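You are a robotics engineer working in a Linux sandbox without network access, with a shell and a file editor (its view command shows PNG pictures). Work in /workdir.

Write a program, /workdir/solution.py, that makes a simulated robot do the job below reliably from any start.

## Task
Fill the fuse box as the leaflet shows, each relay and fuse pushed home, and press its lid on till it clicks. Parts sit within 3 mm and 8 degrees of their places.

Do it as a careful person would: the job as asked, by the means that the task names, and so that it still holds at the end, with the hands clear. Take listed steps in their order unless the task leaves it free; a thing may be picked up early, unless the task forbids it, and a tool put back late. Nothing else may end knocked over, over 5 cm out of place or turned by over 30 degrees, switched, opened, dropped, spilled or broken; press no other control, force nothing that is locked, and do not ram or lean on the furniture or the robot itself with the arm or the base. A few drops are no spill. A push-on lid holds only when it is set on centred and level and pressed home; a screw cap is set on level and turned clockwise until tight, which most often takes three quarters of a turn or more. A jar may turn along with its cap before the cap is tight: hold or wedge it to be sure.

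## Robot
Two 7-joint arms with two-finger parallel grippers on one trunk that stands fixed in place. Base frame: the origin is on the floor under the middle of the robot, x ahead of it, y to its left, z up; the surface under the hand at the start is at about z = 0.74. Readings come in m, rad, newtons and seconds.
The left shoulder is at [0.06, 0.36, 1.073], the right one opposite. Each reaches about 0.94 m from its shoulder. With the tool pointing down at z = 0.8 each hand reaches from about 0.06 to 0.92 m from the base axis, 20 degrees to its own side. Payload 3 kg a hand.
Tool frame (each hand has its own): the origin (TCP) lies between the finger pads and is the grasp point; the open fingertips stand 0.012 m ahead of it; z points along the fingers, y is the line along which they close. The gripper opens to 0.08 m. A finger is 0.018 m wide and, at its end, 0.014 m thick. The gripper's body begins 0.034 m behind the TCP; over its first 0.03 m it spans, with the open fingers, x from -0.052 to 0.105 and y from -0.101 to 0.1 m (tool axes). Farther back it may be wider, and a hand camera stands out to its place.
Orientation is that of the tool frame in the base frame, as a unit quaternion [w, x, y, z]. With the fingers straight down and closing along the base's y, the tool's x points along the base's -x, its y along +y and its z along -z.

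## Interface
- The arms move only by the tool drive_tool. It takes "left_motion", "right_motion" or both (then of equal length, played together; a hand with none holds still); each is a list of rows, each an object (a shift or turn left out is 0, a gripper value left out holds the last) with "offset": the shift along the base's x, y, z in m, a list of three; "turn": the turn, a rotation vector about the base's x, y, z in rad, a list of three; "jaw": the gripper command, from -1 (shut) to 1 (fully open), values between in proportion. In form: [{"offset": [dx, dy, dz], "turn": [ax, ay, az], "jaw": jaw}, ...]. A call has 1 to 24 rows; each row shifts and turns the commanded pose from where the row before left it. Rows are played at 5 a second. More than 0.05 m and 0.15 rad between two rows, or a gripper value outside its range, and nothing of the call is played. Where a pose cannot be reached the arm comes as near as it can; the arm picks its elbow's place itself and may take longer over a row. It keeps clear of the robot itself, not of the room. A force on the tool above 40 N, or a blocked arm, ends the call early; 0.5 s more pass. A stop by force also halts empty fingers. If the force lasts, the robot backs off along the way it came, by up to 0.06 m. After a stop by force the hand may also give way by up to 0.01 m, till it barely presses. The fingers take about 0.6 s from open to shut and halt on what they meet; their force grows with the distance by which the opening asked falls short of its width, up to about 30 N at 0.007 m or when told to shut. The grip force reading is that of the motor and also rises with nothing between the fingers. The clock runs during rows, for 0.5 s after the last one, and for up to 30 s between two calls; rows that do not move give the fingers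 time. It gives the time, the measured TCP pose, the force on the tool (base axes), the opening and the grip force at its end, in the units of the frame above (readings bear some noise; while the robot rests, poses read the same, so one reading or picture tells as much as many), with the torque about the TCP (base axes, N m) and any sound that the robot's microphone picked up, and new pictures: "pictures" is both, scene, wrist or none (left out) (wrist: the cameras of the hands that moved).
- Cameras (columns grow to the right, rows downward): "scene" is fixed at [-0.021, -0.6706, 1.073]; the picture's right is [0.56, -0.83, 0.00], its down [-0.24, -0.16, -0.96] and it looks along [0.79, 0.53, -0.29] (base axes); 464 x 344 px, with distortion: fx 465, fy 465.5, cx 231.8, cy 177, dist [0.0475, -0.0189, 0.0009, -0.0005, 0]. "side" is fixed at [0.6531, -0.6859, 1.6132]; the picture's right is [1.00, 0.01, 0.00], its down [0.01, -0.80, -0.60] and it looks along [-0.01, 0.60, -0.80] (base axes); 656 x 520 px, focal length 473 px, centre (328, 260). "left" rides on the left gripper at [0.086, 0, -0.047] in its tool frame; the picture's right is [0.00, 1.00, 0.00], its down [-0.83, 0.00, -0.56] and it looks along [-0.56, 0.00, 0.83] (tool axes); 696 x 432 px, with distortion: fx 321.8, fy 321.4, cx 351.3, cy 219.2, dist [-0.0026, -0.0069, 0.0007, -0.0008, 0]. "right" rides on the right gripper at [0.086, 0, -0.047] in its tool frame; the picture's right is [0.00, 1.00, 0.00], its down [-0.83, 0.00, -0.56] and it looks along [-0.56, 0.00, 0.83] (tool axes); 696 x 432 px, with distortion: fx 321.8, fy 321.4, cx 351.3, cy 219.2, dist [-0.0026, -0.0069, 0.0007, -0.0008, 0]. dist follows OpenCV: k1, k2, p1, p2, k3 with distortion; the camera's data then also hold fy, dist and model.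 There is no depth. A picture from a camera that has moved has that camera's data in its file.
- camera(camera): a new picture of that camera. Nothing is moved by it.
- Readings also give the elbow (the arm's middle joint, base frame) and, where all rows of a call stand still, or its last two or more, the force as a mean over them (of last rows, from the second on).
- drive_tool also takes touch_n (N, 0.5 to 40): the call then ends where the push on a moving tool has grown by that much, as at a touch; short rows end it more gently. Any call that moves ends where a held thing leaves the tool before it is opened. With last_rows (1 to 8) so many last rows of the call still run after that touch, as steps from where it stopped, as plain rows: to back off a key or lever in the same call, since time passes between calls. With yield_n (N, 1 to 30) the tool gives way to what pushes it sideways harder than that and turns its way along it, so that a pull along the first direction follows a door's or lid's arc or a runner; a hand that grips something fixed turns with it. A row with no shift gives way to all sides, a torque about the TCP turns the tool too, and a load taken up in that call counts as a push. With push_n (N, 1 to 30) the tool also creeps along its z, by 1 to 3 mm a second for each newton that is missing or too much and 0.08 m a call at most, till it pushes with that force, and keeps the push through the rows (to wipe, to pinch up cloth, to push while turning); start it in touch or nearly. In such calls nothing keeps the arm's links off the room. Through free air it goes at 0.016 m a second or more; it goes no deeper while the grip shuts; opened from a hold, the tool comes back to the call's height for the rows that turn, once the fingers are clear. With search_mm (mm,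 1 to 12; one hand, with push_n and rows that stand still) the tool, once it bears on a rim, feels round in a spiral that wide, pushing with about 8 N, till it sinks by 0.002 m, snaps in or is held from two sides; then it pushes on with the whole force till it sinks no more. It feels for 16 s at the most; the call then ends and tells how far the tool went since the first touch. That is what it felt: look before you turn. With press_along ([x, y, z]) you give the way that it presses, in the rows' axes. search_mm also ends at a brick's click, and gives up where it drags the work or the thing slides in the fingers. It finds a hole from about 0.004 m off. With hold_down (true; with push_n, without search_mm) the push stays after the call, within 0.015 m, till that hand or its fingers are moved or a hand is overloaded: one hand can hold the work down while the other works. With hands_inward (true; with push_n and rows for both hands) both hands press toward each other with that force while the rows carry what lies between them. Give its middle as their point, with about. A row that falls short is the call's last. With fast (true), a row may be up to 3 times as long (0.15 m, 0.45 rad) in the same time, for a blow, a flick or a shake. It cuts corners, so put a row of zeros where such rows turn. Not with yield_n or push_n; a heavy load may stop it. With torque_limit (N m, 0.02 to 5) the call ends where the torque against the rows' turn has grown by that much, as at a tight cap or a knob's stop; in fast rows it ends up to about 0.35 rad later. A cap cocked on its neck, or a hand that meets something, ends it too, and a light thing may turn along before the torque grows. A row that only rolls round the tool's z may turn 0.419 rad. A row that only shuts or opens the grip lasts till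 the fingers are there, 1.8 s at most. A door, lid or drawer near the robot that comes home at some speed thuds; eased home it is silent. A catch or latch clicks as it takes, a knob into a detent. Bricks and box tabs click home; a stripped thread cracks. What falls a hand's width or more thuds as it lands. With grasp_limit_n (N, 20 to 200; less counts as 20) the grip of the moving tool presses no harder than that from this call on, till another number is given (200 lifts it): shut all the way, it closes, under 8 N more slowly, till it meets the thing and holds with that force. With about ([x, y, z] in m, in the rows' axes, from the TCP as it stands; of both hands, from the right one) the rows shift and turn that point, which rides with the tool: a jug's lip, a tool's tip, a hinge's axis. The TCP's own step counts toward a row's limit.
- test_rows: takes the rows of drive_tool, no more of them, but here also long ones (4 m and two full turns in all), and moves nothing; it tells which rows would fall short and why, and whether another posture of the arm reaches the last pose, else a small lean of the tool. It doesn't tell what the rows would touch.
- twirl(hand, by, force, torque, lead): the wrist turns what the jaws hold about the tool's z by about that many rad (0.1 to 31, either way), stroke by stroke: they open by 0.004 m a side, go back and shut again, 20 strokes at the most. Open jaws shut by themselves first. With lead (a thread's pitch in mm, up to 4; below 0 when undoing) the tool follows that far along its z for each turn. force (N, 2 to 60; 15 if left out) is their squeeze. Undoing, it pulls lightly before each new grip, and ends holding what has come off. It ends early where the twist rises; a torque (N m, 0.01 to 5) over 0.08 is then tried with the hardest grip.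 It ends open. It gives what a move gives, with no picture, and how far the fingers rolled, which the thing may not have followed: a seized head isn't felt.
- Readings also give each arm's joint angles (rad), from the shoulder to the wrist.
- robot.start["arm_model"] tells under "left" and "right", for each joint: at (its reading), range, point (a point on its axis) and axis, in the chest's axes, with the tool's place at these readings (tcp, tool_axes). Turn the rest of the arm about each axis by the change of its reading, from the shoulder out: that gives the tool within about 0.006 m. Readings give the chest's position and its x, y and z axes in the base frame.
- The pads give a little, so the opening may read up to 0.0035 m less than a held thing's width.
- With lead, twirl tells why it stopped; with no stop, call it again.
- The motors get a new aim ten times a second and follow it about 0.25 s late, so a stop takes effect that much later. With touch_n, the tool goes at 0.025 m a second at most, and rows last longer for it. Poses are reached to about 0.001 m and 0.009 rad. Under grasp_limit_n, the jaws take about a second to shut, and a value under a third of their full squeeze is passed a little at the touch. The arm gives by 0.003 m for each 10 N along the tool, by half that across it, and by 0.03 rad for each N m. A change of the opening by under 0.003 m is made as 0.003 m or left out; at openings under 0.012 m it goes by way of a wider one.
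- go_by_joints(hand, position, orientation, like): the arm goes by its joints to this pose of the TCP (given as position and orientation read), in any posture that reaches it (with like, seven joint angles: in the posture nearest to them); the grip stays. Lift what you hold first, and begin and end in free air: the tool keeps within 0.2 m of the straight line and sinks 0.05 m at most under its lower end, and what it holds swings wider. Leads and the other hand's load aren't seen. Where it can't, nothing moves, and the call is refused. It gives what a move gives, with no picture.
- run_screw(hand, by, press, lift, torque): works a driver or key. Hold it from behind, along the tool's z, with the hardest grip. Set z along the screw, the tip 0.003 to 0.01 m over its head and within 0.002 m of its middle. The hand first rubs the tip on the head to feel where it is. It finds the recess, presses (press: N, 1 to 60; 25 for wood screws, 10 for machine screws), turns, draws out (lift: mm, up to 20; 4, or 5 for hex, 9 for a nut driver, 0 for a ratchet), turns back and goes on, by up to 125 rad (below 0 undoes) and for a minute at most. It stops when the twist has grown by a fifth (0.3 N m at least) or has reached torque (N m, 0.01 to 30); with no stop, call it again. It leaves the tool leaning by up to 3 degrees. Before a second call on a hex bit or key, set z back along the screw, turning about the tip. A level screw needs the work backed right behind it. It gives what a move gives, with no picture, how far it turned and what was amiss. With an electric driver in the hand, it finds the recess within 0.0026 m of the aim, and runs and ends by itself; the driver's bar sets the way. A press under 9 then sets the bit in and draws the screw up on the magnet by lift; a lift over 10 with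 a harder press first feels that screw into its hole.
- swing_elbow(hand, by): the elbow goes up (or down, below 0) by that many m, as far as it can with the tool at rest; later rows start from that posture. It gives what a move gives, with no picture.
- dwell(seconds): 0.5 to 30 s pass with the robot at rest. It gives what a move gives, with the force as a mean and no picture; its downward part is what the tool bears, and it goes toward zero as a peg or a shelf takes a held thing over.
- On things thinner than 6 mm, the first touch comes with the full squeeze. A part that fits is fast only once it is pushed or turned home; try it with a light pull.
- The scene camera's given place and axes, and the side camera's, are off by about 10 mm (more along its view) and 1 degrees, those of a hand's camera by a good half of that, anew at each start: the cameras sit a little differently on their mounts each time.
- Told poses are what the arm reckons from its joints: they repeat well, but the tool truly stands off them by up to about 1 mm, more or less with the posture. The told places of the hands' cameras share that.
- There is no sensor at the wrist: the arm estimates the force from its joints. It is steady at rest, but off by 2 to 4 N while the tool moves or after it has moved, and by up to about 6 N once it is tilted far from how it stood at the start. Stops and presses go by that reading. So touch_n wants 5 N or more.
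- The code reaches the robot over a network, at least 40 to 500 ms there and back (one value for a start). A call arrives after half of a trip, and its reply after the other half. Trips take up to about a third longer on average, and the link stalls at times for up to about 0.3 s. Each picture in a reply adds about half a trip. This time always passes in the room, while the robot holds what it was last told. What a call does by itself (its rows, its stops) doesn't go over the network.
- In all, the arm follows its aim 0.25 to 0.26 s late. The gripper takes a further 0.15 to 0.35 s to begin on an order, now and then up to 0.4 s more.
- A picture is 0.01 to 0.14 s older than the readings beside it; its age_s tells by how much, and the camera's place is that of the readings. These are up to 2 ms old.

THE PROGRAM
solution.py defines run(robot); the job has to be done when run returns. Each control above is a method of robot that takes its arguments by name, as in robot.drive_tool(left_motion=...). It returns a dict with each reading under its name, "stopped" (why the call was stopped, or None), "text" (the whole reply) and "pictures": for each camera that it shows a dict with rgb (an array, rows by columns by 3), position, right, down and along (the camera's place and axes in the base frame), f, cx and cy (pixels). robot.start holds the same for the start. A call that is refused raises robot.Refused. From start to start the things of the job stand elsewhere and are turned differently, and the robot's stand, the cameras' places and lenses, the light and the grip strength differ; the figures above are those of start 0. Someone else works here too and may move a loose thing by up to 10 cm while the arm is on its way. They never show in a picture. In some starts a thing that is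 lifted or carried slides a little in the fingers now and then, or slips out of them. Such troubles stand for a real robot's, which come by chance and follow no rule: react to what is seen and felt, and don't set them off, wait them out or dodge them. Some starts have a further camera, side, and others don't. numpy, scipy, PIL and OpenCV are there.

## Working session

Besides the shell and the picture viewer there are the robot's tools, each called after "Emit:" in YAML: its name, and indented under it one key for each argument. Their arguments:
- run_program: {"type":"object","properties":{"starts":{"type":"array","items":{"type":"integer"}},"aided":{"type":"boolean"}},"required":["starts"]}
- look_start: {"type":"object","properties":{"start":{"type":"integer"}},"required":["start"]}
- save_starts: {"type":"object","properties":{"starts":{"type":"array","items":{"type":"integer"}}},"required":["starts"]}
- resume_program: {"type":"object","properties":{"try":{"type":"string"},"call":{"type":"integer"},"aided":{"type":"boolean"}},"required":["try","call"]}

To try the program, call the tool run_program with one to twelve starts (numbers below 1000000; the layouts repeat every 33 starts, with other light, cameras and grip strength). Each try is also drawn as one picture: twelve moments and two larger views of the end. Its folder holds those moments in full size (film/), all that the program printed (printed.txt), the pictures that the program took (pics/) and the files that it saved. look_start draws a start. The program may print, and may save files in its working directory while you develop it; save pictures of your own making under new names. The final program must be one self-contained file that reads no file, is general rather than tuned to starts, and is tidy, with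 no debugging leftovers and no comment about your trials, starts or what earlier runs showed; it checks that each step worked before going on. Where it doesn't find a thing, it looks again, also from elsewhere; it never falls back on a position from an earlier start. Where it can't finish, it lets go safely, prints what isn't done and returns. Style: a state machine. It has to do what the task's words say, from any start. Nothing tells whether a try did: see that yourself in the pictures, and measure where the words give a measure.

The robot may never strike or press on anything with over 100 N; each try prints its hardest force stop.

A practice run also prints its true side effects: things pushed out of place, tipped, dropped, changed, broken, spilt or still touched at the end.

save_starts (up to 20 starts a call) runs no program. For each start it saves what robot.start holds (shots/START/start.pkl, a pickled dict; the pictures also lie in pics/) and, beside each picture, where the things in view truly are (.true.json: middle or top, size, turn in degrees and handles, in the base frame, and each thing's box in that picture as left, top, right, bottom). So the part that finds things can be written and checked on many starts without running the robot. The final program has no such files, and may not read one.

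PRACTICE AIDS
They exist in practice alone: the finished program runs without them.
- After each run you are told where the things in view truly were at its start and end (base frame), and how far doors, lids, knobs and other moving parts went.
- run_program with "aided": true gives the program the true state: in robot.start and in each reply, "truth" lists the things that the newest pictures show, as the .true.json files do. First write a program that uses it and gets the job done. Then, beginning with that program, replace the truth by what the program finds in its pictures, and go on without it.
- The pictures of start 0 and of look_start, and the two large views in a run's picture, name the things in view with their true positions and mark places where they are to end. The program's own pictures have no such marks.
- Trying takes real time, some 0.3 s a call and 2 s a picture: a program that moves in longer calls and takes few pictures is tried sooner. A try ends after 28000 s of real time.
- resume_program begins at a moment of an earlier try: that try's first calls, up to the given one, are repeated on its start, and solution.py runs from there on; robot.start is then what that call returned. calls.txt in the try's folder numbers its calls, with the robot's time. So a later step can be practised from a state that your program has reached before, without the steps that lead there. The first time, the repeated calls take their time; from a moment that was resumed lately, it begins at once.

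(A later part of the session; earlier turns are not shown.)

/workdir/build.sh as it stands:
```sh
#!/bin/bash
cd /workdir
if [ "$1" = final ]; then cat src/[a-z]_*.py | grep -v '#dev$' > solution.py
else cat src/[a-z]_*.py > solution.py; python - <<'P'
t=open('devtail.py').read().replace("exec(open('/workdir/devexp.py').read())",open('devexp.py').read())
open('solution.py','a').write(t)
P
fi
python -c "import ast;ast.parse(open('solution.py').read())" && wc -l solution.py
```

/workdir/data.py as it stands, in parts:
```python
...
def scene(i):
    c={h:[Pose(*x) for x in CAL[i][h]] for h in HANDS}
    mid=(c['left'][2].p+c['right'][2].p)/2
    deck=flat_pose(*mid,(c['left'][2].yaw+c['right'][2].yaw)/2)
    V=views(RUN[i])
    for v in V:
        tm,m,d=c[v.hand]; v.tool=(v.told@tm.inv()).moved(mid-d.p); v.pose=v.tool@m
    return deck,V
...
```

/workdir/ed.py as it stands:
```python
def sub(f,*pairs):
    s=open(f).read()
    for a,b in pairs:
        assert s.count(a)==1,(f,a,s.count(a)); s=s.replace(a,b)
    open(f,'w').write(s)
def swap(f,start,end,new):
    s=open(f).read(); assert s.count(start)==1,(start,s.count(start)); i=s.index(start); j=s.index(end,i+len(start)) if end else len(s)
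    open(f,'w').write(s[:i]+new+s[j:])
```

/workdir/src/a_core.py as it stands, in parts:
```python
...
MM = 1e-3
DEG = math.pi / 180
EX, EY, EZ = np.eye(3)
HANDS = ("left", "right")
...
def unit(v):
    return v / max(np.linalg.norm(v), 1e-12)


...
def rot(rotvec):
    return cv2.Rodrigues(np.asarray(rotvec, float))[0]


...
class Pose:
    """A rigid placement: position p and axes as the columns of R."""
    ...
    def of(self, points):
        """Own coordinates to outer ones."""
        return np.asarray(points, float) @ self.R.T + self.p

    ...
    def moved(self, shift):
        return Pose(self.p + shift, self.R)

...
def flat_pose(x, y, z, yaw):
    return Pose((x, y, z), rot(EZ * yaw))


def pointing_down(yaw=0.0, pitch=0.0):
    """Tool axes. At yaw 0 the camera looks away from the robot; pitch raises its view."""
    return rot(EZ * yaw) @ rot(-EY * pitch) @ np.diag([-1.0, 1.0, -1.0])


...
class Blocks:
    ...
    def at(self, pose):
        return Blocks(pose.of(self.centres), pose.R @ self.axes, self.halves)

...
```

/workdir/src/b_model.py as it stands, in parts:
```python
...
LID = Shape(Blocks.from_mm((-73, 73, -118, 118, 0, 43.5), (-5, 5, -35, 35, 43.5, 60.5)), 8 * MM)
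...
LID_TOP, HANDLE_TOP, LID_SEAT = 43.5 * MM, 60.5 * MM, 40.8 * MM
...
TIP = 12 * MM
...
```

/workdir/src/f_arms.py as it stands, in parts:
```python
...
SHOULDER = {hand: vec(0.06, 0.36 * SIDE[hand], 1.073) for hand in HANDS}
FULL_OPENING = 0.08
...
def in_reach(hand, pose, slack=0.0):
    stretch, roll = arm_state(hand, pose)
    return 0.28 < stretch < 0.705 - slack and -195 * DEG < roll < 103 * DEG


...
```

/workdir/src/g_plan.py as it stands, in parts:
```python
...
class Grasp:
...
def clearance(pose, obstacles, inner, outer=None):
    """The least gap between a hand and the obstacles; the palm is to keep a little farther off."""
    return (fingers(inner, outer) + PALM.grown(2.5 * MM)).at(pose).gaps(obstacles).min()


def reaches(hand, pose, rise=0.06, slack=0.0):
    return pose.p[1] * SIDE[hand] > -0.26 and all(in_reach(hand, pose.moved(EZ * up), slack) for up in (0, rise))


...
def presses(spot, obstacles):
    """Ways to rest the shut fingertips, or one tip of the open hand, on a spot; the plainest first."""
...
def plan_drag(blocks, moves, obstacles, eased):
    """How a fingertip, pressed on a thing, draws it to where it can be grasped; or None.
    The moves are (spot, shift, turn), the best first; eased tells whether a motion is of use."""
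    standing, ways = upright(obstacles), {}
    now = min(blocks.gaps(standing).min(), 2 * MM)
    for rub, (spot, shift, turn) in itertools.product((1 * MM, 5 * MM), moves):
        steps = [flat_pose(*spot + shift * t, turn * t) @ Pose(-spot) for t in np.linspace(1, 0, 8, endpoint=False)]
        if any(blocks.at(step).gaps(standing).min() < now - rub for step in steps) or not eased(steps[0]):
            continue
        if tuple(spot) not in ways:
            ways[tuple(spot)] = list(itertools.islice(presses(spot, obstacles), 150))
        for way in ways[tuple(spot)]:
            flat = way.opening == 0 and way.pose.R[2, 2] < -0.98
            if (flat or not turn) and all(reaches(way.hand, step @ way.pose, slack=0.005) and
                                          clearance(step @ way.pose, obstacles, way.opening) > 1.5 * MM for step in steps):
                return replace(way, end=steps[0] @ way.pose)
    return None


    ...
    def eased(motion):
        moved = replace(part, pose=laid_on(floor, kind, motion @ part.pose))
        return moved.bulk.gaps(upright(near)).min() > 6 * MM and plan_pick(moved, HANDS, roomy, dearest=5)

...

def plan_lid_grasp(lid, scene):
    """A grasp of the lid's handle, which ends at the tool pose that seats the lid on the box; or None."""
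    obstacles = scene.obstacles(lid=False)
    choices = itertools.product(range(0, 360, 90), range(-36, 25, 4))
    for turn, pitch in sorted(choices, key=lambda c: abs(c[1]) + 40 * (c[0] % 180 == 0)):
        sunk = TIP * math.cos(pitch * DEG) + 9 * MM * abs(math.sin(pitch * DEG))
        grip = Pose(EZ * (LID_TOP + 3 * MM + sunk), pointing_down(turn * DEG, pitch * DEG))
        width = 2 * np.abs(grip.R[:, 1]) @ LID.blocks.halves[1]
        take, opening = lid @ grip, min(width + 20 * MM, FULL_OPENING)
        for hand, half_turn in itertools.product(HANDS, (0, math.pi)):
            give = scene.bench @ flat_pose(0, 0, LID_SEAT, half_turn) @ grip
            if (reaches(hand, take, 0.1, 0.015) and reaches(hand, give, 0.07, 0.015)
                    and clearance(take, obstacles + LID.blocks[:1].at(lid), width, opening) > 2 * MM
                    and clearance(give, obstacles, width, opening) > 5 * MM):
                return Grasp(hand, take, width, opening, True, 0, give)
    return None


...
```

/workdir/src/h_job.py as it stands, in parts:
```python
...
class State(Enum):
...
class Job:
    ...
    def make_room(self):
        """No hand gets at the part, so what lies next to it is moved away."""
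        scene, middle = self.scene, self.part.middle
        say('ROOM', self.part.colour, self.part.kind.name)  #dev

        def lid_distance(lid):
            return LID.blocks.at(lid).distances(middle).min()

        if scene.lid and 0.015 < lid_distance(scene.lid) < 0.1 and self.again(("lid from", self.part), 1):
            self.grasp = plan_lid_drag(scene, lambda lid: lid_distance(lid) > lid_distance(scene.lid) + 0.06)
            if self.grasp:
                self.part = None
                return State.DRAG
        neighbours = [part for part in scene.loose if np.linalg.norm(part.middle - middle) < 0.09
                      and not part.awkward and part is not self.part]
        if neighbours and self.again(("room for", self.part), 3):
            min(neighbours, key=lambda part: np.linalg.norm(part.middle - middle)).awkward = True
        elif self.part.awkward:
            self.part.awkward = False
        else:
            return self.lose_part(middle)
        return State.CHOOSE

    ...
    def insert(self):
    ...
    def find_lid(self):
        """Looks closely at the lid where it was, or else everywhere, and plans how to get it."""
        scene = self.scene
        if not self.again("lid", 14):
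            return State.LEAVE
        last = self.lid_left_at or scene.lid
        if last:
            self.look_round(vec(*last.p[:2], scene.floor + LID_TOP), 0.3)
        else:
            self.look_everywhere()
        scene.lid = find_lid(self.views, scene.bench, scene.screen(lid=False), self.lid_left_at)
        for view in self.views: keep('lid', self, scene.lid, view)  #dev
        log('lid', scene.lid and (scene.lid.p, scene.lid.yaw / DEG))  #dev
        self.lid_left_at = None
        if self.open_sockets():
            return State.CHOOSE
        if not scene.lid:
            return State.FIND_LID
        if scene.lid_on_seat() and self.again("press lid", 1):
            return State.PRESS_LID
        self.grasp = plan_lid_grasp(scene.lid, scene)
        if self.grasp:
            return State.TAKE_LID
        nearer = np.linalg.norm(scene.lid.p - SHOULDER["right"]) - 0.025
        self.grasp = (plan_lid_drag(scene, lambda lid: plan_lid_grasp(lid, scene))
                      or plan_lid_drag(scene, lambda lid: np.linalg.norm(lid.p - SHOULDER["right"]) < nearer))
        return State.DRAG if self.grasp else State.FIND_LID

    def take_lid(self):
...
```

```bash
cd /workdir && for s in 0 10; do echo "=== $s"; grep -n -E "^deck|^lid|^DRAG None|^descend" runs/016_start$s/log.txt | awk '/deck/{print} /lid/{f=1} f' | cut -c1-160; done; sed -n '/== FIND_LID/,$p' runs/016_start10/log.txt | sed -n 1,60p | cut -c1-170
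```

```text
=== 0
28:deck [0.635 -0.051 0.790] -0.002906494455733649 {'left': array([-0.000, 0.000, -0.000]), 'right': array([0.000, -0.000, 0.000])}
1126:lid (array([0.933, -0.347, 0.740]), -71.5211646019087)
1156:lid (array([0.933, -0.347, 0.740]), -71.43033712917803)
1164:descend [1.094 0.388 0.858] stopped in row 12 (right hand): the force on the tool changed by as much as was asked; the commanded pose now lies on the row's
1166:DRAG None True [-36.0 18.0] [-36.0 18.0] 22
1172:lid (array([0.916, -0.336, 0.740]), -71.72098496131176)
1180:descend [0.726 0.416 1.058] stopped in row 12 (right hand): the force on the tool changed by as much as was asked; the commanded pose now lies on the row's
1182:DRAG None True [-16.0 25.0] [-16.0 25.0] 22
1188:lid (array([0.910, -0.322, 0.740]), -71.86583841927704)
1195:descend [0.551 0.205 2.6] stopped in row 11 (right hand): the force on the tool changed by as much as was asked; the commanded pose now lies on the row's l
1197:DRAG None True [-16.0 25.0] [-16.0 24.0] 22
1206:lid (array([0.903, -0.310, 0.739]), -72.76130829826323)
1214:descend [0.228 0.470 0.908] stopped in row 12 (right hand): the force on the tool changed by as much as was asked; the commanded pose now lies on the row's
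1216:DRAG None True [-9.0 29.0] [-9.0 28.0] 22
1223:lid (array([0.902, -0.296, 0.740]), -72.76320060349964)
1229:descend [-0.216 0.545 1.210] stopped in row 11 (right hand): the force on the tool changed by as much as was asked; the commanded pose now lies on the row'
1231:DRAG None True [-1.000 30.0] [-0.0 29.0] 22
1237:lid (array([0.904, -0.281, 0.740]), -73.02222374265149)
1245:descend [-0.094 0.505 2.4] stopped in row 12 (right hand): the force on the tool changed by as much as was asked; the commanded pose now lies on the row's 
1247:DRAG None True [7.0 29.0] [7.0 28.0] 26
1256:lid (array([0.908, -0.266, 0.739]), -73.26434151419926)
1263:descend [-0.262 0.114 10.2] stopped in row 9 (right hand): the force on the tool changed by as much as was asked; the commanded pose now lies on the row's 
1264:DRAG None False [7.0 29.0] [0.0 0.0] 28
1270:lid (array([0.908, -0.266, 0.740]), -73.19297394082209)
1278:descend [-0.144 0.311 10.8] stopped in row 8 (right hand): the force on the tool changed by as much as was asked; the commanded pose now lies on the row's 
1279:DRAG None False [7.0 29.0] [0.0 0.0] 28
1285:lid (array([0.908, -0.266, 0.739]), -73.14648016249608)
1293:descend [0.406 0.263 9.5] stopped in row 9 (right hand): the force on the tool changed by as much as was asked; the commanded pose now lies on the row's li
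1294:DRAG None False [7.0 29.0] [0.0 0.0] 28
1300:lid (array([0.908, -0.266, 0.739]), -73.1500984058071)
1307:descend [-0.129 -0.065 10.7] stopped in row 9 (right hand): the force on the tool changed by as much as was asked; the commanded pose now lies on the row's
1308:DRAG None False [7.0 29.0] [0.0 0.0] 28
1314:lid (array([0.908, -0.266, 0.739]), -73.18578906595677)
1320:descend [0.620 0.542 10.4] stopped in row 8 (right hand): the force on the tool changed by as much as was asked; the commanded pose now lies on the row's l
1321:DRAG None False [7.0 29.0] [0.0 0.0] 28
1327:lid (array([0.908, -0.266, 0.739]), -73.18377691150049)
1333:descend [-0.214 0.262 10.2] stopped in row 9 (right hand): the force on the tool changed by as much as was asked; the commanded pose now lies on the row's 
1334:DRAG None False [7.0 29.0] [0.0 0.0] 28
1340:lid (array([0.908, -0.266, 0.739]), -73.16419726848552)
1348:descend [-0.165 -0.435 11.6] stopped in row 7 (right hand): the force on the tool changed by as much as was asked; the commanded pose now lies on the row's
1349:DRAG None False [7.0 29.0] [0.0 0.0] 28
=== 10
28:deck [0.685 -0.051 0.791] -0.0018429633772958772 {'left': array([-0.000, -0.000, 0.000]), 'right': array([0.000, 0.000, -0.000])}
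1175:lid (array([0.958, -0.313, 0.741]), -67.160497199928)
1182:descend [0.222 0.027 0.716] stopped in row 12 (right hand): the force on the tool changed by as much as was asked; the commanded pose now lies on the row's
1185:DRAG None True [-60.0 7.0] [-56.0 8.0] 21
1191:lid (array([0.910, -0.303, 0.740]), -67.39439786099116)
1199:descend [0.194 0.192 1.413] stopped in row 12 (right hand): the force on the tool changed by as much as was asked; the commanded pose now lies on the row's
1201:DRAG None True [-11.0 -28.0] [-9.0 -25.0] 22
1207:lid (array([0.907, -0.320, 0.740]), -66.80420101945016)
1214:descend [0.377 0.270 0.574] stopped in row 11 (right hand): the force on the tool changed by as much as was asked; the commanded pose now lies on the row's
1216:DRAG None True [-11.0 -28.0] [-10.0 -26.0] 22
1222:lid (array([0.901, -0.342, 0.740]), -66.26131943264632)
1230:descend [0.556 1.114 0.773] stopped in row 12 (right hand): the force on the tool changed by as much as was asked; the commanded pose now lies on the row's
1232:DRAG None True [-5.0 30.0] [-4.0 28.0] 22
1238:lid (array([0.900, -0.321, 0.740]), -65.99763049640173)
1246:descend [0.001 0.259 1.045] stopped in row 12 (right hand): the force on the tool changed by as much as was asked; the commanded pose now lies on the row's
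1248:DRAG None True [-5.0 30.0] [-4.0 28.0] 22
1254:lid (array([0.901, -0.299, 0.740]), -65.57207769466551)
1263:descend [-0.092 -0.038 0.511] stopped in row 11 (right hand): the force on the tool changed by as much as was asked; the commanded pose now lies on the row
1265:DRAG None True [-5.0 30.0] [-5.0 29.0] 22
1274:lid (array([0.899, -0.279, 0.740]), -66.00096397546858)
1281:descend [0.380 -0.667 1.6] stopped in row 12 (right hand): the force on the tool changed by as much as was asked; the commanded pose now lies on the row's 
1283:DRAG None True [-3.0 -30.0] [-2.0 -26.0] 22
1289:lid (array([0.900, -0.302, 0.740]), -65.09243241925232)
1297:descend [0.969 0.227 1.351] stopped in row 12 (right hand): the force on the tool changed by as much as was asked; the commanded pose now lies on the row's
1299:DRAG None True [-3.0 -30.0] [-2.0 -27.0] 22
1305:lid (array([0.901, -0.323, 0.740]), -63.569641775076384)
1313:descend [1.6 0.754 1.004] stopped in row 12 (right hand): the force on the tool changed by as much as was asked; the commanded pose now lies on the row's l
1315:DRAG None True [-6.0 29.0] [-6.0 28.0] 22
1321:lid (array([0.901, -0.302, 0.740]), -63.30398157055349)
1330:descend [0.749 0.003 1.6] stopped in row 11 (right hand): the force on the tool changed by as much as was asked; the commanded pose now lies on the row's l
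1333:DRAG None True [-3.0 -60.0] [-4.0 -58.0] 22
1339:lid (array([0.900, -0.352, 0.740]), -60.18894733900218)
1347:descend [0.647 -0.177 0.480] stopped in row 12 (right hand): the force on the tool changed by as much as was asked; the commanded pose now lies on the row'
1349:DRAG None True [-8.0 29.0] [-8.0 28.0] 22
1358:lid (array([0.898, -0.334, 0.740]), -60.264510724921)
1363:lid (array([0.898, -0.334, 0.741]), -60.201319225366234)
1368:lid (array([0.898, -0.334, 0.740]), -60.256010648396924)
== FIND_LID 1578.6 orange maxi fuse (socket at -44, -90 mm)
      #897 l 18 t1583 [369.1 599.8 978.8] F [-0.700 -0.500 1.200] w13.0 q [0.2, -0.5, -0.9, 2.7, -0.5, 0.9, -0.6]  
unwind left [-0.44, -0.342, -0.23, 2.686, -0.101, 0.792, -0.935] [-0.201 0.211 -0.423] None
      #898 r 11 t1588 [746.5 -322.4 1008.6] F [0.400 0.100 -1.9] w80.0 q [-0.0, 0.7, 0.1, 1.2, -0.1, 1.5, 0.1]  
      #900 r 10 t1590 [790.3 -337.7 1007.3] F [0.800 0.0 -1.400] w80.0 q [-0.1, 0.7, 0.3, 1.2, -0.3, 1.4, -1.0]  
      #902 r 16 t1595 [788.3 -294.0 1004.4] F [0.500 0.500 -0.200] w80.0 q [0.1, 0.7, 0.0, 1.2, 0.1, 1.3, 0.8]  
lid (array([0.958, -0.313, 0.741]), -67.160497199928)
== DRAG 1594.8 orange maxi fuse (socket at -44, -90 mm)
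      #904 r 24 t1602 [855.2 -302.4 855.8] F [0.200 1.5 -0.800] w0.0 q [-0.1, 1.1, 0.4, 1.0, -0.5, 1.1, -1.9]  
      #905 r 2 t1602 [861.5 -303.1 842.9] F [0.100 1.9 0.200] w0.0 q [-0.1, 1.1, 0.4, 1.0, -0.6, 1.0, -2.1]  
      #906 r 1 t1603 [861.2 -302.9 824.6] F [1.300 1.9 -1.100] w0.0 q [-0.1, 1.1, 0.4, 1.0, -0.6, 1.0, -2.1]  
      #907 r 1 t1604 [861.9 -304.2 824.2] F [1.400 1.7 -1.400] w0.0 q [-0.1, 1.2, 0.4, 1.0, -0.6, 1.0, -2.1]  
      #908 r 12 t1607 [862.0 -304.4 798.1] F [2.0 1.300 -1.300] w0.0 q [-0.1, 1.2, 0.4, 0.9, -0.6, 1.0, -2.1] stopped in row 12 (right hand): the force on the tool change
descend [0.222 0.027 0.716] stopped in row 12 (right hand): the force on the tool changed by as much as was asked; the commanded pose now lies on the row's line, as far a
      #909 r 24 t1612 [810.2 -297.1 797.9] F [5.2 0.800 5.5] w0.0 q [-0.2, 1.0, 0.4, 1.4, -0.6, 0.8, -2.0]  
      #910 r 4 t1614 [799.3 -295.1 798.1] F [3.6 1.300 5.2] w0.0 q [-0.2, 1.0, 0.4, 1.4, -0.6, 0.8, -2.0]  
DRAG None True [-60.0 7.0] [-56.0 8.0] 21
      #911 r 2 t1615 [796.9 -295.2 852.1] F [1.300 1.000 -2.0] w0.0 q [-0.2, 0.9, 0.4, 1.5, -0.6, 0.8, -2.0]  
== FIND_LID 1614.8 orange maxi fuse (socket at -44, -90 mm)
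      #912 r 20 t1619 [747.6 -315.6 1002.8] F [0.600 -0.300 -0.700] w79.9 q [0.0, 0.7, 0.1, 1.2, -0.0, 1.5, 0.1]  
      #914 r 10 t1622 [791.9 -330.4 1001.2] F [0.800 0.800 -1.5] w79.9 q [-0.1, 0.7, 0.2, 1.2, -0.3, 1.3, -1.0]  
      #916 r 16 t1626 [789.8 -284.5 998.2] F [0.300 -0.100 -1.9] w79.9 q [0.1, 0.7, -0.0, 1.2, 0.1, 1.3, 0.8]  
lid (array([0.910, -0.303, 0.740]), -67.39439786099116)
== DRAG 1625.8 orange maxi fuse (socket at -44, -90 mm)
      #918 r 24 t1632 [563.2 -329.4 998.7] F [0.800 0.700 -0.400] w0.0 q [0.1, -0.0, 0.0, 2.3, -0.3, 1.0, -1.2]  
      #919 r 20 t1636 [884.4 -374.7 838.4] F [0.500 1.300 -0.400] w0.0 q [0.0, 1.1, -0.0, 1.0, -0.3, 0.8, -2.3]  
      #920 r 1 t1637 [884.6 -374.3 818.6] F [1.400 1.400 -2.0] w0.0 q [0.0, 1.1, -0.0, 1.0, -0.3, 0.8, -2.3]  
      #921 r 1 t1638 [885.9 -373.0 823.3] F [1.000 1.100 -1.7] w0.0 q [0.0, 1.1, -0.0, 1.0, -0.3, 0.8, -2.3]  
      #922 r 1 t1639 [886.1 -372.9 825.6] F [0.200 1.9 -1.5] w0.0 q [0.0, 1.1, -0.0, 1.0, -0.3, 0.8, -2.3]  
      #923 r 12 t1642 [886.6 -372.5 799.0] F [-0.500 1.7 -0.500] w0.0 q [0.0, 1.2, -0.0, 0.9, -0.3, 0.8, -2.3] stopped in row 12 (right hand): the force on the tool chang
descend [0.194 0.192 1.413] stopped in row 12 (right hand): the force on the tool changed by as much as was asked; the commanded pose now lies on the row's line, as far a
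      #924 r 17 t1646 [876.0 -400.3 799.0] F [3.0 5.1 6.5] w0.0 q [-0.0, 1.1, -0.0, 1.1, -0.3, 0.7, -2.3]  
DRAG None True [-11.0 -28.0] [-9.0 -25.0] 22
      #925 r 2 t1647 [874.4 -402.6 853.0] F [1.9 1.300 -1.000] w0.0 q [-0.0, 1.0, -0.0, 1.1, -0.3, 0.8, -2.3]  
== FIND_LID 1646.8 orange maxi fuse (socket at -44, -90 mm)
      #926 r 20 t1651 [746.5 -336.7 1004.8] F [-0.300 -0.300 -1.200] w79.8 q [0.3, 0.7, -0.3, 1.2, 0.2, 1.5, -0.1]  
      #928 r 10 t1654 [791.3 -353.8 1003.8] F [0.700 0.300 -1.400] w79.8 q [0.2, 0.7, -0.2, 1.2, -0.0, 1.3, -1.2]  
      #930 r 16 t1658 [790.2 -306.5 1000.6] F [0.100 0.0 -1.200] w79.8 q [0.3, 0.7, -0.4, 1.2, 0.4, 1.3, 0.7]  
lid (array([0.907, -0.320, 0.740]), -66.80420101945016)
== DRAG 1657.8 orange maxi fuse (socket at -44, -90 mm)
      #932 r 24 t1664 [563.8 -350.1 999.1] F [0.200 0.700 -0.900] w0.0 q [0.5, -0.0, -0.4, 2.3, -0.3, 1.0, -1.2]  
      #933 r 20 t1669 [881.5 -392.8 838.5] F [1.000 1.5 -1.6] w0.0 q [0.2, 1.1, -0.3, 1.0, 0.1, 0.8, -2.4]  
      #934 r 1 t1669 [882.1 -392.4 821.1] F [0.600 1.6 -0.200] w0.0 q [0.2, 1.1, -0.3, 1.0, 0.1, 0.8, -2.4]  
      #935 r 1 t1670 [883.9 -390.2 823.6] F [0.400 0.600 -1.000] w0.0 q [0.2, 1.2, -0.3, 1.0, 0.1, 0.8, -2.4]  
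      #936 r 11 t1673 [884.1 -389.9 798.3] F [0.800 1.100 -1.100] w0.0 q [0.2, 1.2, -0.3, 1.0, 0.1, 0.8, -2.4] stopped in row 11 (right hand): the force on the tool chang
descend [0.377 0.270 0.574] stopped in row 11 (right hand): the force on the tool changed by as much as was asked; the commanded pose now lies on the row's line, as far a
      #937 r 16 t1677 [873.0 -419.1 798.4] F [1.000 4.8 5.2] w0.0 q [0.1, 1.1, -0.3, 1.1, 0.1, 0.7, -2.5]  
DRAG None True [-11.0 -28.0] [-10.0 -26.0] 22
      #938 r 2 t1678 [871.9 -420.3 853.2] F [0.900 0.900 -1.000] w0.0 q [0.2, 1.0, -0.3, 1.1, 0.1, 0.7, -2.5]  
== FIND_LID 1677.8 orange maxi fuse (socket at -44, -90 mm)
      #939 r 20 t1682 [741.7 -351.3 1003.2] F [0.700 -1.5 -1.400] w80.0 q [0.5, 0.8, -0.7, 1.2, 0.5, 1.6, -0.2]  
      #941 r 10 t1685 [796.4 -368.2 1002.5] F [0.100 0.100 -1.8] w80.0 q [0.4, 0.8, -0.6, 1.2, 0.2, 1.3, -1.3]  
      #943 r 16 t1689 [794.7 -321.5 1000.2] F [0.600 0.200 -1.300] w80.0 q [0.5, 0.9, -0.8, 1.2, 0.6, 1.4, 0.6]  
lid (array([0.901, -0.342, 0.740]), -66.26131943264632)
== DRAG 1688.8 orange maxi fuse (socket at -44, -90 mm)
      #945 r 24 t1695 [562.7 -308.0 999.8] F [0.700 0.300 -1.7] w0.0 q [1.2, 0.0, -1.0, 2.2, -0.3, 1.0, -1.1]  
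      #946 r 20 t1700 [892.4 -293.7 838.0] F [1.5 2.1 -0.800] w0.0 q [0.4, 1.2, -0.6, 1.0, 0.2, 0.7, -2.3]  
      #947 r 1 t1700 [892.3 -293.5 820.2] F [0.800 1.200 -0.900] w0.0 q [0.4, 1.2, -0.6, 1.0, 0.2, 0.7, -2.3]  
      #948 r 1 t1701 [894.9 -292.9 825.3] F [1.000 1.400 -2.2] w0.0 q [0.4, 1.2, -0.6, 1.0, 0.2, 0.7, -2.3]  
      #949 r 1 t1702 [895.0 -291.5 825.2] F [1.100 1.7 -1.8] w0.0 q [0.4, 1.2, -0.6, 1.0, 0.2, 0.7, -2.3]  
```

View /workdir/runs/016_start10/film.png

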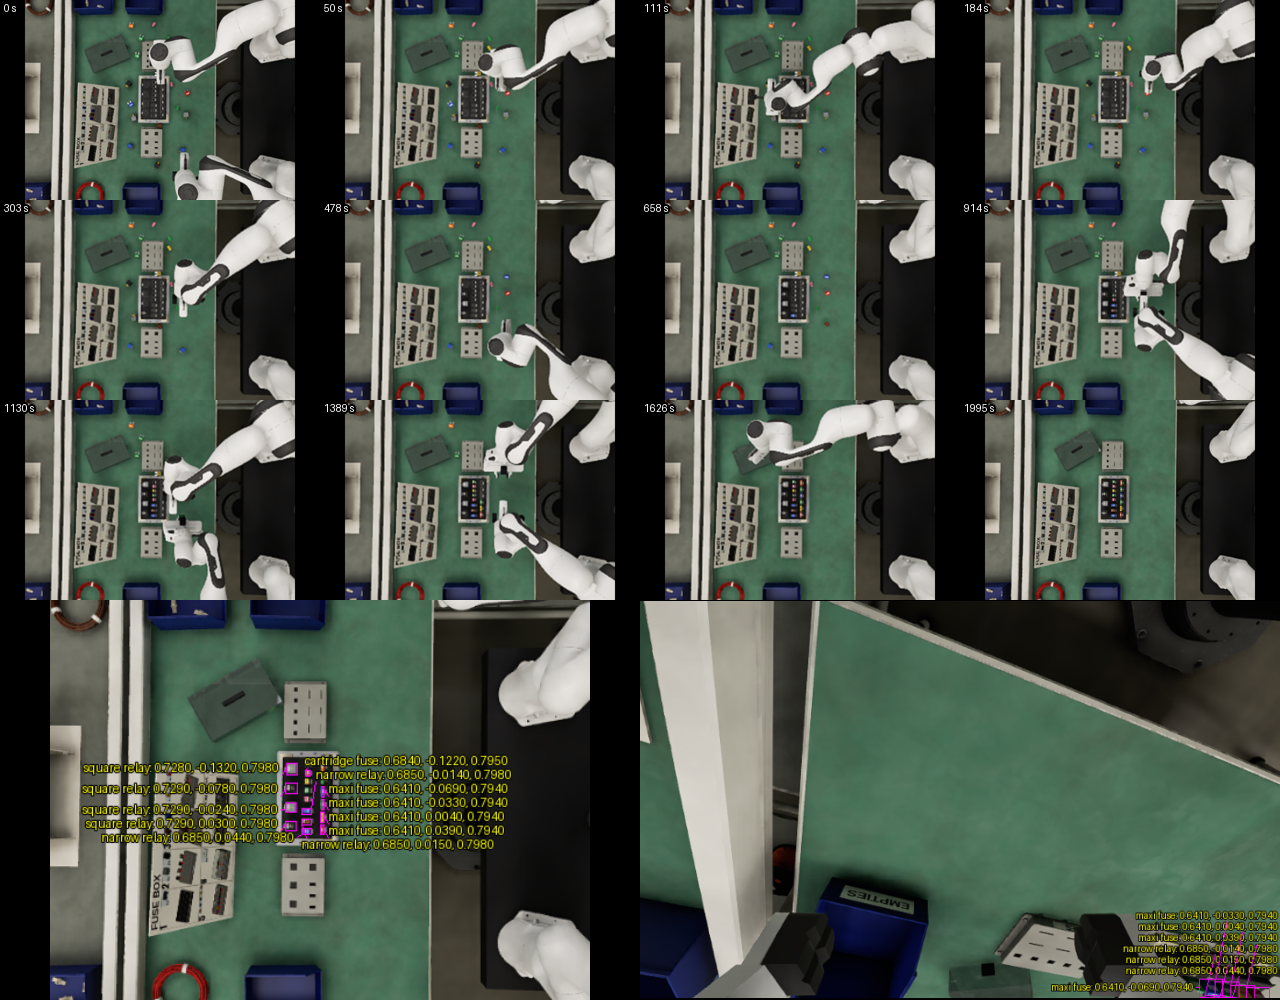

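```bash
cd /workdir && cat t17.py | head -60; for d in runs/01[3-6]_start*; do echo "$d $(grep -m1 '^deck' $d/log.txt | cut -c1-26) $(grep -m1 '^lid (' $d/log.txt) $(grep '^lid (' $d/log.txt | tail -1)"; done | sed 's/array//g' | cut -c1-150; sed -n '/== TAKE_LID/,$p' runs/016_start18/log.txt | cut -c1-150 | head -24
```

```text
from t7 import *
def plan(S,p,gv):
    O=S.obstacles(p)
    return plan_pick(p,gv,O,dearest=DEAR) or plan_part_drag(p,O,S.bench.p[2],HANDS) or plan_pick(p,gv,O)
def work(S,p,gv,out):
    for k in range(4):
        g=plan(S,p,gv)
        xy=tuple(((p.middle-S.deck.p)[:2]/MM).round().astype(int).tolist())
        if g is None: return None
        if not g.end: return g
        m=g.end@g.pose.inv()
        out.append('drag %s%s %s c%.0f o%.0f'%(p.kind.name[:3],xy,((m.of(p.middle)-p.middle)[:2]/MM).round().astype(int).tolist(),g.cost-20,g.opening/MM))
        p.pose=laid_on(S.bench.p[2],p.kind,m@p.pose)
def one(i):
    S=world(i); t0=time.time(); out=[]; nd=0
    awk=[]
    for p in S.loose:
        full=Blocks.join(so.kind.bulk.at(S.deck@so.place) for so in SOCKETS if KINDS.index(so.kind)<=KINDS.index(p.kind))
        if not plan_pick(p,HANDS,S.obstacles(p)+full,dearest=DEAR): awk.append(p)
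    out.append('awk%d'%len(awk))
    while awk:
        c=[(plan(S,p,HANDS),p) for p in awk]; g,p=min(c,key=lambda o:o[0].cost if o[0] else 1e9)
        awk.remove(p); g=work(S,p,HANDS,out)
        if g: S.loose.remove(p)
        else: out.append('STUCK %s%s'%(p.kind.name[:3],((p.middle-S.deck.p)[:2]/MM).round()))
    for so in SOCKETS:
        gv=givers_for(so,S.deck)
        ps=[p for p in S.loose if p.suits(so)]
        if ps:
            p=ps[0]; g=work(S,p,gv,out); S.loose.remove(p)
            if g is None: out.append('NONE %s%s'%(p.kind.name[:3],((p.middle-S.deck.p)[:2]/MM).round()))
        S.seated[so]=Part(so.kind,so.colour,S.deck@so.place,1)
    g=plan_lid_grasp(S.lid,S) or plan_lid_drag(S)
    out.append('LID '+('NONE' if not g else 'w%.0f p%.0f'%(g.width/MM,math.asin(g.pose.R[2,0])/DEG) if g.width else 'drag %s'%((g.end.p-g.pose.p)[:2]/MM).round()))
    print(i,'%.0fs'%(time.time()-t0),'; '.join(out),flush=True)
DEAR=int(sys.argv[1])
from multiprocessing import Pool
Pool(2).map(one,[int(a) for a in sys.argv[2:]] or range(33),1)
runs/013_start18 deck [0.685 -0.100 0.790]   
runs/013_start28 deck [0.635 0.000 0.790] -  
runs/013_start5 deck [0.585 -0.050 0.791]   
runs/013_start9 deck [0.635 -0.050 0.791]   
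runs/014_start0 deck [0.635 -0.051 0.790]   
runs/014_start1 deck [0.635 0.100 0.790] 0 lid (([0.931, -0.182, 0.740]), 40.76788971702736) lid (([0.875, -0.177, 0.739]), 41.2524032294127)
runs/014_start2 deck [0.635 -0.050 0.791]   
runs/014_start28 deck [0.635 0.000 0.790] -  
runs/014_start3 deck [0.585 -0.050 0.791]  lid (([0.858, -0.371, 0.739]), -83.27054580363225) lid (([0.858, -0.371, 0.739]), -83.27054580363225)
runs/014_start5 deck [0.585 -0.050 0.790]   
runs/015_start0 deck [0.635 -0.051 0.790]   
runs/015_start10   
runs/015_start11 deck [0.586 -0.100 0.790]  lid (([0.856, -0.432, 0.741]), -20.215042872369317) lid (([0.856, -0.432, 0.741]), -20.215042872369317)
runs/015_start12 deck [0.585 -0.100 0.790]  lid (([0.824, -0.421, 0.738]), 67.43601525922114) lid (([0.824, -0.421, 0.738]), 67.43601525922114)
runs/015_start2 deck [0.635 -0.050 0.790]  lid (([0.858, -0.325, 0.740]), -8.33198313600293) lid (([0.858, -0.326, 0.739]), -8.621601924568836)
runs/015_start28 deck [0.635 0.000 0.790] - lid (([0.884, -0.332, 0.739]), -33.57182186013135) lid (([0.884, -0.332, 0.739]), -33.57182186013135)
runs/015_start4 deck [0.635 -0.050 0.790]   
runs/015_start5 deck [0.585 -0.050 0.790]  lid (([0.808, -0.299, 0.739]), -71.58535500417928) lid (([0.808, -0.299, 0.739]), -71.58535500417928)
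runs/015_start6 deck [0.585 0.000 0.790] 0  
runs/015_start9 deck [0.635 -0.050 0.791]  lid (([0.945, -0.380, 0.741]), -48.41854454475832) lid (([0.881, -0.328, 0.740]), -50.71052104977354)
runs/016_start0 deck [0.635 -0.051 0.790]  lid (([0.933, -0.347, 0.740]), -71.5211646019087) lid (([0.908, -0.266, 0.739]), -73.16419726848552)
runs/016_start10 deck [0.685 -0.051 0.791]  lid (([0.958, -0.313, 0.741]), -67.160497199928) lid (([0.898, -0.334, 0.740]), -60.256010648396924)
runs/016_start13 deck [0.585 -0.050 0.790]  lid (([0.843, -0.395, 0.738]), -78.22485377781167) lid (([0.843, -0.395, 0.738]), -78.22485377781167)
runs/016_start14 deck [0.585 0.000 0.790] 0 lid (([0.850, -0.333, 0.741]), -8.809314223082989) lid (([0.850, -0.333, 0.741]), -8.809314223082989)
runs/016_start15 deck [0.586 0.050 0.790] 0 lid (([0.839, -0.156, 0.739]), 84.9817814756084) lid (([0.839, -0.156, 0.739]), 84.9817814756084)
runs/016_start16 deck [0.635 0.000 0.790] - lid (([0.900, -0.336, 0.740]), -76.69949140036138) lid (([0.900, -0.336, 0.740]), -76.69949140036138)
runs/016_start17 deck [0.685 0.050 0.790] - lid (([0.866, -0.287, 0.739]), -1.526506021937786) lid (([0.866, -0.287, 0.739]), -1.526506021937786)
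runs/016_start18 deck [0.685 -0.100 0.790]  lid (([0.935, -0.363, 0.739]), 6.924326302781218) lid (([0.923, -0.322, 0.739]), 6.725913168326558)
runs/016_start4 deck [0.635 -0.050 0.790]  lid (([0.865, -0.261, 0.739]), 83.0271049567292) lid (([0.841, -0.258, 0.739]), 83.22113834189506)
runs/016_start6 deck [0.585 0.000 0.790] 0 lid (([0.887, -0.249, 0.739]), 85.00467962841324) lid (([0.887, -0.249, 0.739]), 85.00467962841324)
runs/016_start7 deck [0.585 0.049 0.791] 0 lid (([0.833, -0.246, 0.741]), 35.65008890142393) lid (([0.833, -0.246, 0.741]), 35.65008890142393)
runs/016_start8 deck [0.635 0.100 0.791] - lid (([0.897, -0.203, 0.740]), 74.22287301926173) lid (([0.868, -0.152, 0.740]), 74.04649178900856)
== TAKE_LID 2064.7 orange maxi fuse (socket at -44, -90 mm)
      #1026 r 24 t2071 [563.8 -306.3 1000.4] F [0.0 -1.7 -0.900] w80.1 q [1.0, 0.0, -0.7, 2.3, -0.5, 1.0, -1.1]  
      #1027 r 24 t2078 [920.7 -320.0 892.9] F [0.300 -0.200 0.500] w80.1 q [2.7, -1.2, -2.3, 1.1, -1.1, 0.5, -2.7]  
      #1028 r 1 t2079 [920.6 -320.6 857.4] F [0.0 0.100 0.800] w80.1 q [2.7, -1.3, -2.3, 1.1, -1.2, 0.5, -2.7]  
lid near 0.6983719690809342 [0.155 0.265 0.120] -0.09174624309015794
WOUND 1029
      #1030 r 24 t2085 [367.8 -598.6 977.3] F [0.700 -0.800 -0.200] w80.1 q [1.7, 0.5, -2.3, 2.7, 0.4, 0.8, -1.3]  
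unwind right [-0.442, -0.344, -0.225, 2.684, -0.099, 0.798, -0.934] [-0.216 0.201 0.078] None
      #1031 r 24 t2095 [922.9 -322.0 846.4] F [1.5 -0.800 2.0] w80.1 q [-0.3, 1.2, 0.5, 1.1, -0.7, 0.4, -2.9]  
      #1032 r 1 t2097 [922.2 -322.3 827.6] F [0.200 0.0 -0.100] w80.1 q [-0.3, 1.2, 0.5, 1.1, -0.7, 0.3, -2.9]  
      #1033 r 1 t2098 [922.7 -321.1 827.7] F [1.000 -2.1 -0.300] w80.1 q [-0.3, 1.2, 0.5, 1.1, -0.7, 0.3, -2.9]  
      #1034 r 1 t2099 [922.1 -322.2 827.6] F [0.100 -1.300 -0.200] w80.1 q [-0.3, 1.2, 0.5, 1.1, -0.7, 0.3, -2.9]  
      #1035 r 1 t2100 [922.8 -321.0 827.8] F [-0.800 -1.5 0.400] w80.1 q [-0.3, 1.2, 0.5, 1.1, -0.7, 0.3, -2.9]  
      #1036 r 9 t2102 [923.2 -321.7 801.4] F [-0.200 -0.500 1.7] w80.1 q [-0.2, 1.3, 0.4, 1.0, -0.7, 0.3, -2.9]  
descend [0.617 0.092 0.555] None
      #1037 r 1 t2104 [923.1 -321.7 801.1] F [-0.900 -2.6 1.000] w69.9 q [-0.2, 1.3, 0.4, 1.0, -0.7, 0.3, -2.9]  
      #1038 r 5 t2106 [921.5 -321.2 890.0] F [-0.300 -1.8 -1.400] w69.9 q [-0.3, 1.1, 0.5, 1.1, -0.7, 0.4, -2.9]  
== SET_LID 2106.1 orange maxi fuse (socket at -44, -90 mm)
      #1039 r 12 t2109 [684.8 -99.3 902.7] F [-0.600 -1.7 -0.500] w69.9 q [0.2, 0.5, 0.1, 2.0, -1.3, 0.2, -1.6]  
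      #1041 r 13 t2113 [686.4 -100.4 866.2] F [0.200 -2.1 -1.200] w69.9 q [0.3, 0.6, 0.1, 1.9, -1.4, 0.2, -1.5]  
      #1042 r 1 t2114 [685.4 -99.5 861.8] F [-0.500 -0.800 -1.6] w69.9 q [0.3, 0.6, 0.1, 1.9, -1.4, 0.2, -1.4]  
      #1043 r 1 t2115 [685.8 -100.9 863.7] F [-0.400 -1.000 -2.0] w69.9 q [0.3, 0.6, 0.1, 1.9, -1.4, 0.2, -1.5]  
      #1044 r 7 t2118 [686.1 -100.8 846.8] F [0.100 -1.400 5.0] w69.9 q [0.3, 0.6, 0.0, 1.9, -1.5, 0.2, -1.4]  
      #1045 r 2 t2119 [686.1 -100.8 846.7] F [-2.2 -2.1 10.0] w69.9 q [0.3, 0.6, 0.0, 1.9, -1.5, 0.2, -1.4]  
```

```bash
cd /workdir && cat > /tmp/e2.py <<'E'
import sys; sys.path.insert(0,'/workdir')
from ed import *
swap('src/g_plan.py','def plan_lid_grasp(lid, scene):',None,'''def handle_grips():
    """Grasps of the lid's handle in the lid's frame, the plainest first. Leaning the hand, taking the
    handle near one end, or taking it by its two ends are all ways to reach farther."""
    choices = [(abs(pitch) + abs(aside) + 45 * (turn % 180 == 0), turn, pitch, aside) for turn, pitch, aside
               in itertools.product(range(0, 360, 90), range(-36, 25, 4), (0, 12, -12, 23, -23))
               if turn % 180 or not aside]
    for _, turn, pitch, aside in sorted(choices):
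        sunk = TIP * math.cos(pitch * DEG) + 9 * MM * abs(math.sin(pitch * DEG))
        yield Pose((0, aside * MM, LID_TOP + 3 * MM + sunk), pointing_down(turn * DEG, pitch * DEG))


HANDLE_GRIPS = list(handle_grips())


def plan_lid_grasp(lid, scene, slack):
    """A grasp of the lid's handle, which ends at the tool pose that seats the lid on the box; or None."""
    obstacles = scene.obstacles(lid=False)
    for grip, hand in itertools.product(HANDLE_GRIPS, HANDS):
        take, width = lid @ grip, 2 * np.abs(grip.R[:, 1]) @ LID.blocks.halves[1]
        opening = min(width + 20 * MM, FULL_OPENING)
        if (reaches(hand, take, 0.1, slack)
                and clearance(take, obstacles + LID.blocks[:1].at(lid), width, opening) > 2 * MM):
            for give in (scene.bench @ flat_pose(0, 0, LID_SEAT, turn) @ grip for turn in (0, math.pi)):
                if reaches(hand, give, 0.07, slack) and clearance(give, obstacles, width, opening) > 5 * MM:
                    return Grasp(hand, take, width, opening, True, 0, give)
    return None


def plan_lid_drag(scene, eased, toward):
    """A drag of the lid, from near its edge and straight away from its middle, to the pose nearest to a point
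    that eased accepts. The lid lags behind the fingertip, so a little less of the way has to do as well."""
    lid, moves = scene.lid, []
    for far, heading in itertools.product(np.arange(0.03, 0.15, 0.01), range(0, 360, 15)):
        way = rot(EZ * heading * DEG)[:, 0]
        inset = np.min((LID.blocks.halves[0, :2] - 22 * MM) / np.maximum(np.abs(way[:2]), 1e-6))
        moves.append((lid.of(way * inset + EZ * LID_TOP), lid.R @ way * far, 0))
    moves.sort(key=lambda move: np.linalg.norm(lid.p + move[1] - toward))
    return plan_drag(LID.blocks.at(lid), moves, scene.obstacles(lid=False),
                     lambda motion: eased((motion @ lid).moved(-unit(motion.p) * 12 * MM)) and eased(motion @ lid))


def plan_lid_fetch(scene):
    """A grasp of the lid well within reach, else a drag toward the robot, else any grasp; or None."""
    shoulder = min(SHOULDER.values(), key=lambda point: np.linalg.norm(scene.lid.p - point))
    nearer = np.linalg.norm(scene.lid.p - shoulder) - 0.02
    return (plan_lid_grasp(scene.lid, scene, 0.02)
            or plan_lid_drag(scene, lambda lid: np.linalg.norm(lid.p - shoulder) < nearer, shoulder)
            or plan_lid_grasp(scene.lid, scene, 0.0)
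            or plan_lid_drag(scene, lambda lid: plan_lid_grasp(lid, scene, 0.005), scene.lid.p))
''')
sub('src/g_plan.py',("list(itertools.islice(presses(spot, obstacles), 150))","list(itertools.islice(presses(spot, obstacles + blocks.at(Pose(-EZ * 4 * MM))), 150))"))
sub('src/f_arms.py',("""    return 0.28 < stretch < 0.705 - slack and -195 * DEG < roll < 103 * DEG
""","""    return 0.28 < stretch < 0.705 - slack and abs(roll + 46 * DEG) < 149 * DEG - 10 * slack
"""))
sub('src/h_job.py',("""        self.grasp = plan_lid_grasp(scene.lid, scene)
        if self.grasp:
            return State.TAKE_LID
        nearer = np.linalg.norm(scene.lid.p - SHOULDER["right"]) - 0.025
        self.grasp = (plan_lid_drag(scene, lambda lid: plan_lid_grasp(lid, scene))
                      or plan_lid_drag(scene, lambda lid: np.linalg.norm(lid.p - SHOULDER["right"]) < nearer))
        return State.DRAG if self.grasp else State.FIND_LID
""","""        self.grasp = plan_lid_fetch(scene)
        if not self.grasp:
            return State.FIND_LID
        return State.TAKE_LID if self.grasp.width else State.DRAG
"""),
("plan_lid_drag(scene, lambda lid: lid_distance(lid) > lid_distance(scene.lid) + 0.06)","plan_lid_drag(scene, lambda lid: lid_distance(lid) > lid_distance(scene.lid) + 0.05, scene.lid.p)"))
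E
python /tmp/e2.py && ./build.sh && cat t7.py | head -30
```

```text
2168 solution.py
from t4 import *
PP=pickle.load(open('parts.pkl','rb')); BIG=pickle.load(open('big.pkl','rb'))
def world(i):
    c={h:[Pose(*x) for x in CAL[i][h]] for h in HANDS}
    S=Scene(flat_pose(*(c['left'][2].p+c['right'][2].p)/2,(c['left'][2].yaw+c['right'][2].yaw)/2))
    a,b,c,d=BIG[i]; S.leaflet=Pose(a,b); S.lid=Pose(c,d)
    S.loose=[Part(KIND[n],c,Pose(p,R),s) for n,c,p,R,s in PP[i]]
    return S
def one(i):
    S=world(i); t0=time.time(); out=[]; nd=0
    for so in SOCKETS:
        gv=givers_for(so,S.deck)
        opts=[(plan_pick(p,gv,S.obstacles(p)),p) for p in S.loose if p.suits(so)]
        g,p=min(opts,key=lambda o:1e9 if o[0] is None else o[0].cost+(0 if o[0].direct else 100))
        xy=tuple(((p.middle-S.deck.p)[:2]/MM).round().astype(int).tolist())
        if not gv: out.append('NOGIVER')
        if g is None: out.append('NONE %s%s'%(p.kind.name[:3],xy))
        elif g.direct: nd+=1
        elif g.cost>7: out.append('%s%s %.0f'%(p.kind.name[:3],xy,g.cost))
        S.loose.remove(p); S.seated[so]=Part(p.kind,p.colour,S.deck@so.place,1)
    print(i,'direct',nd,'%.0fs'%(time.time()-t0),'; '.join(out),flush=True)
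if __name__=='__main__':
  from multiprocessing import Pool
  Pool(2).map(one,[int(a) for a in sys.argv[1:]] or range(33),1)
```

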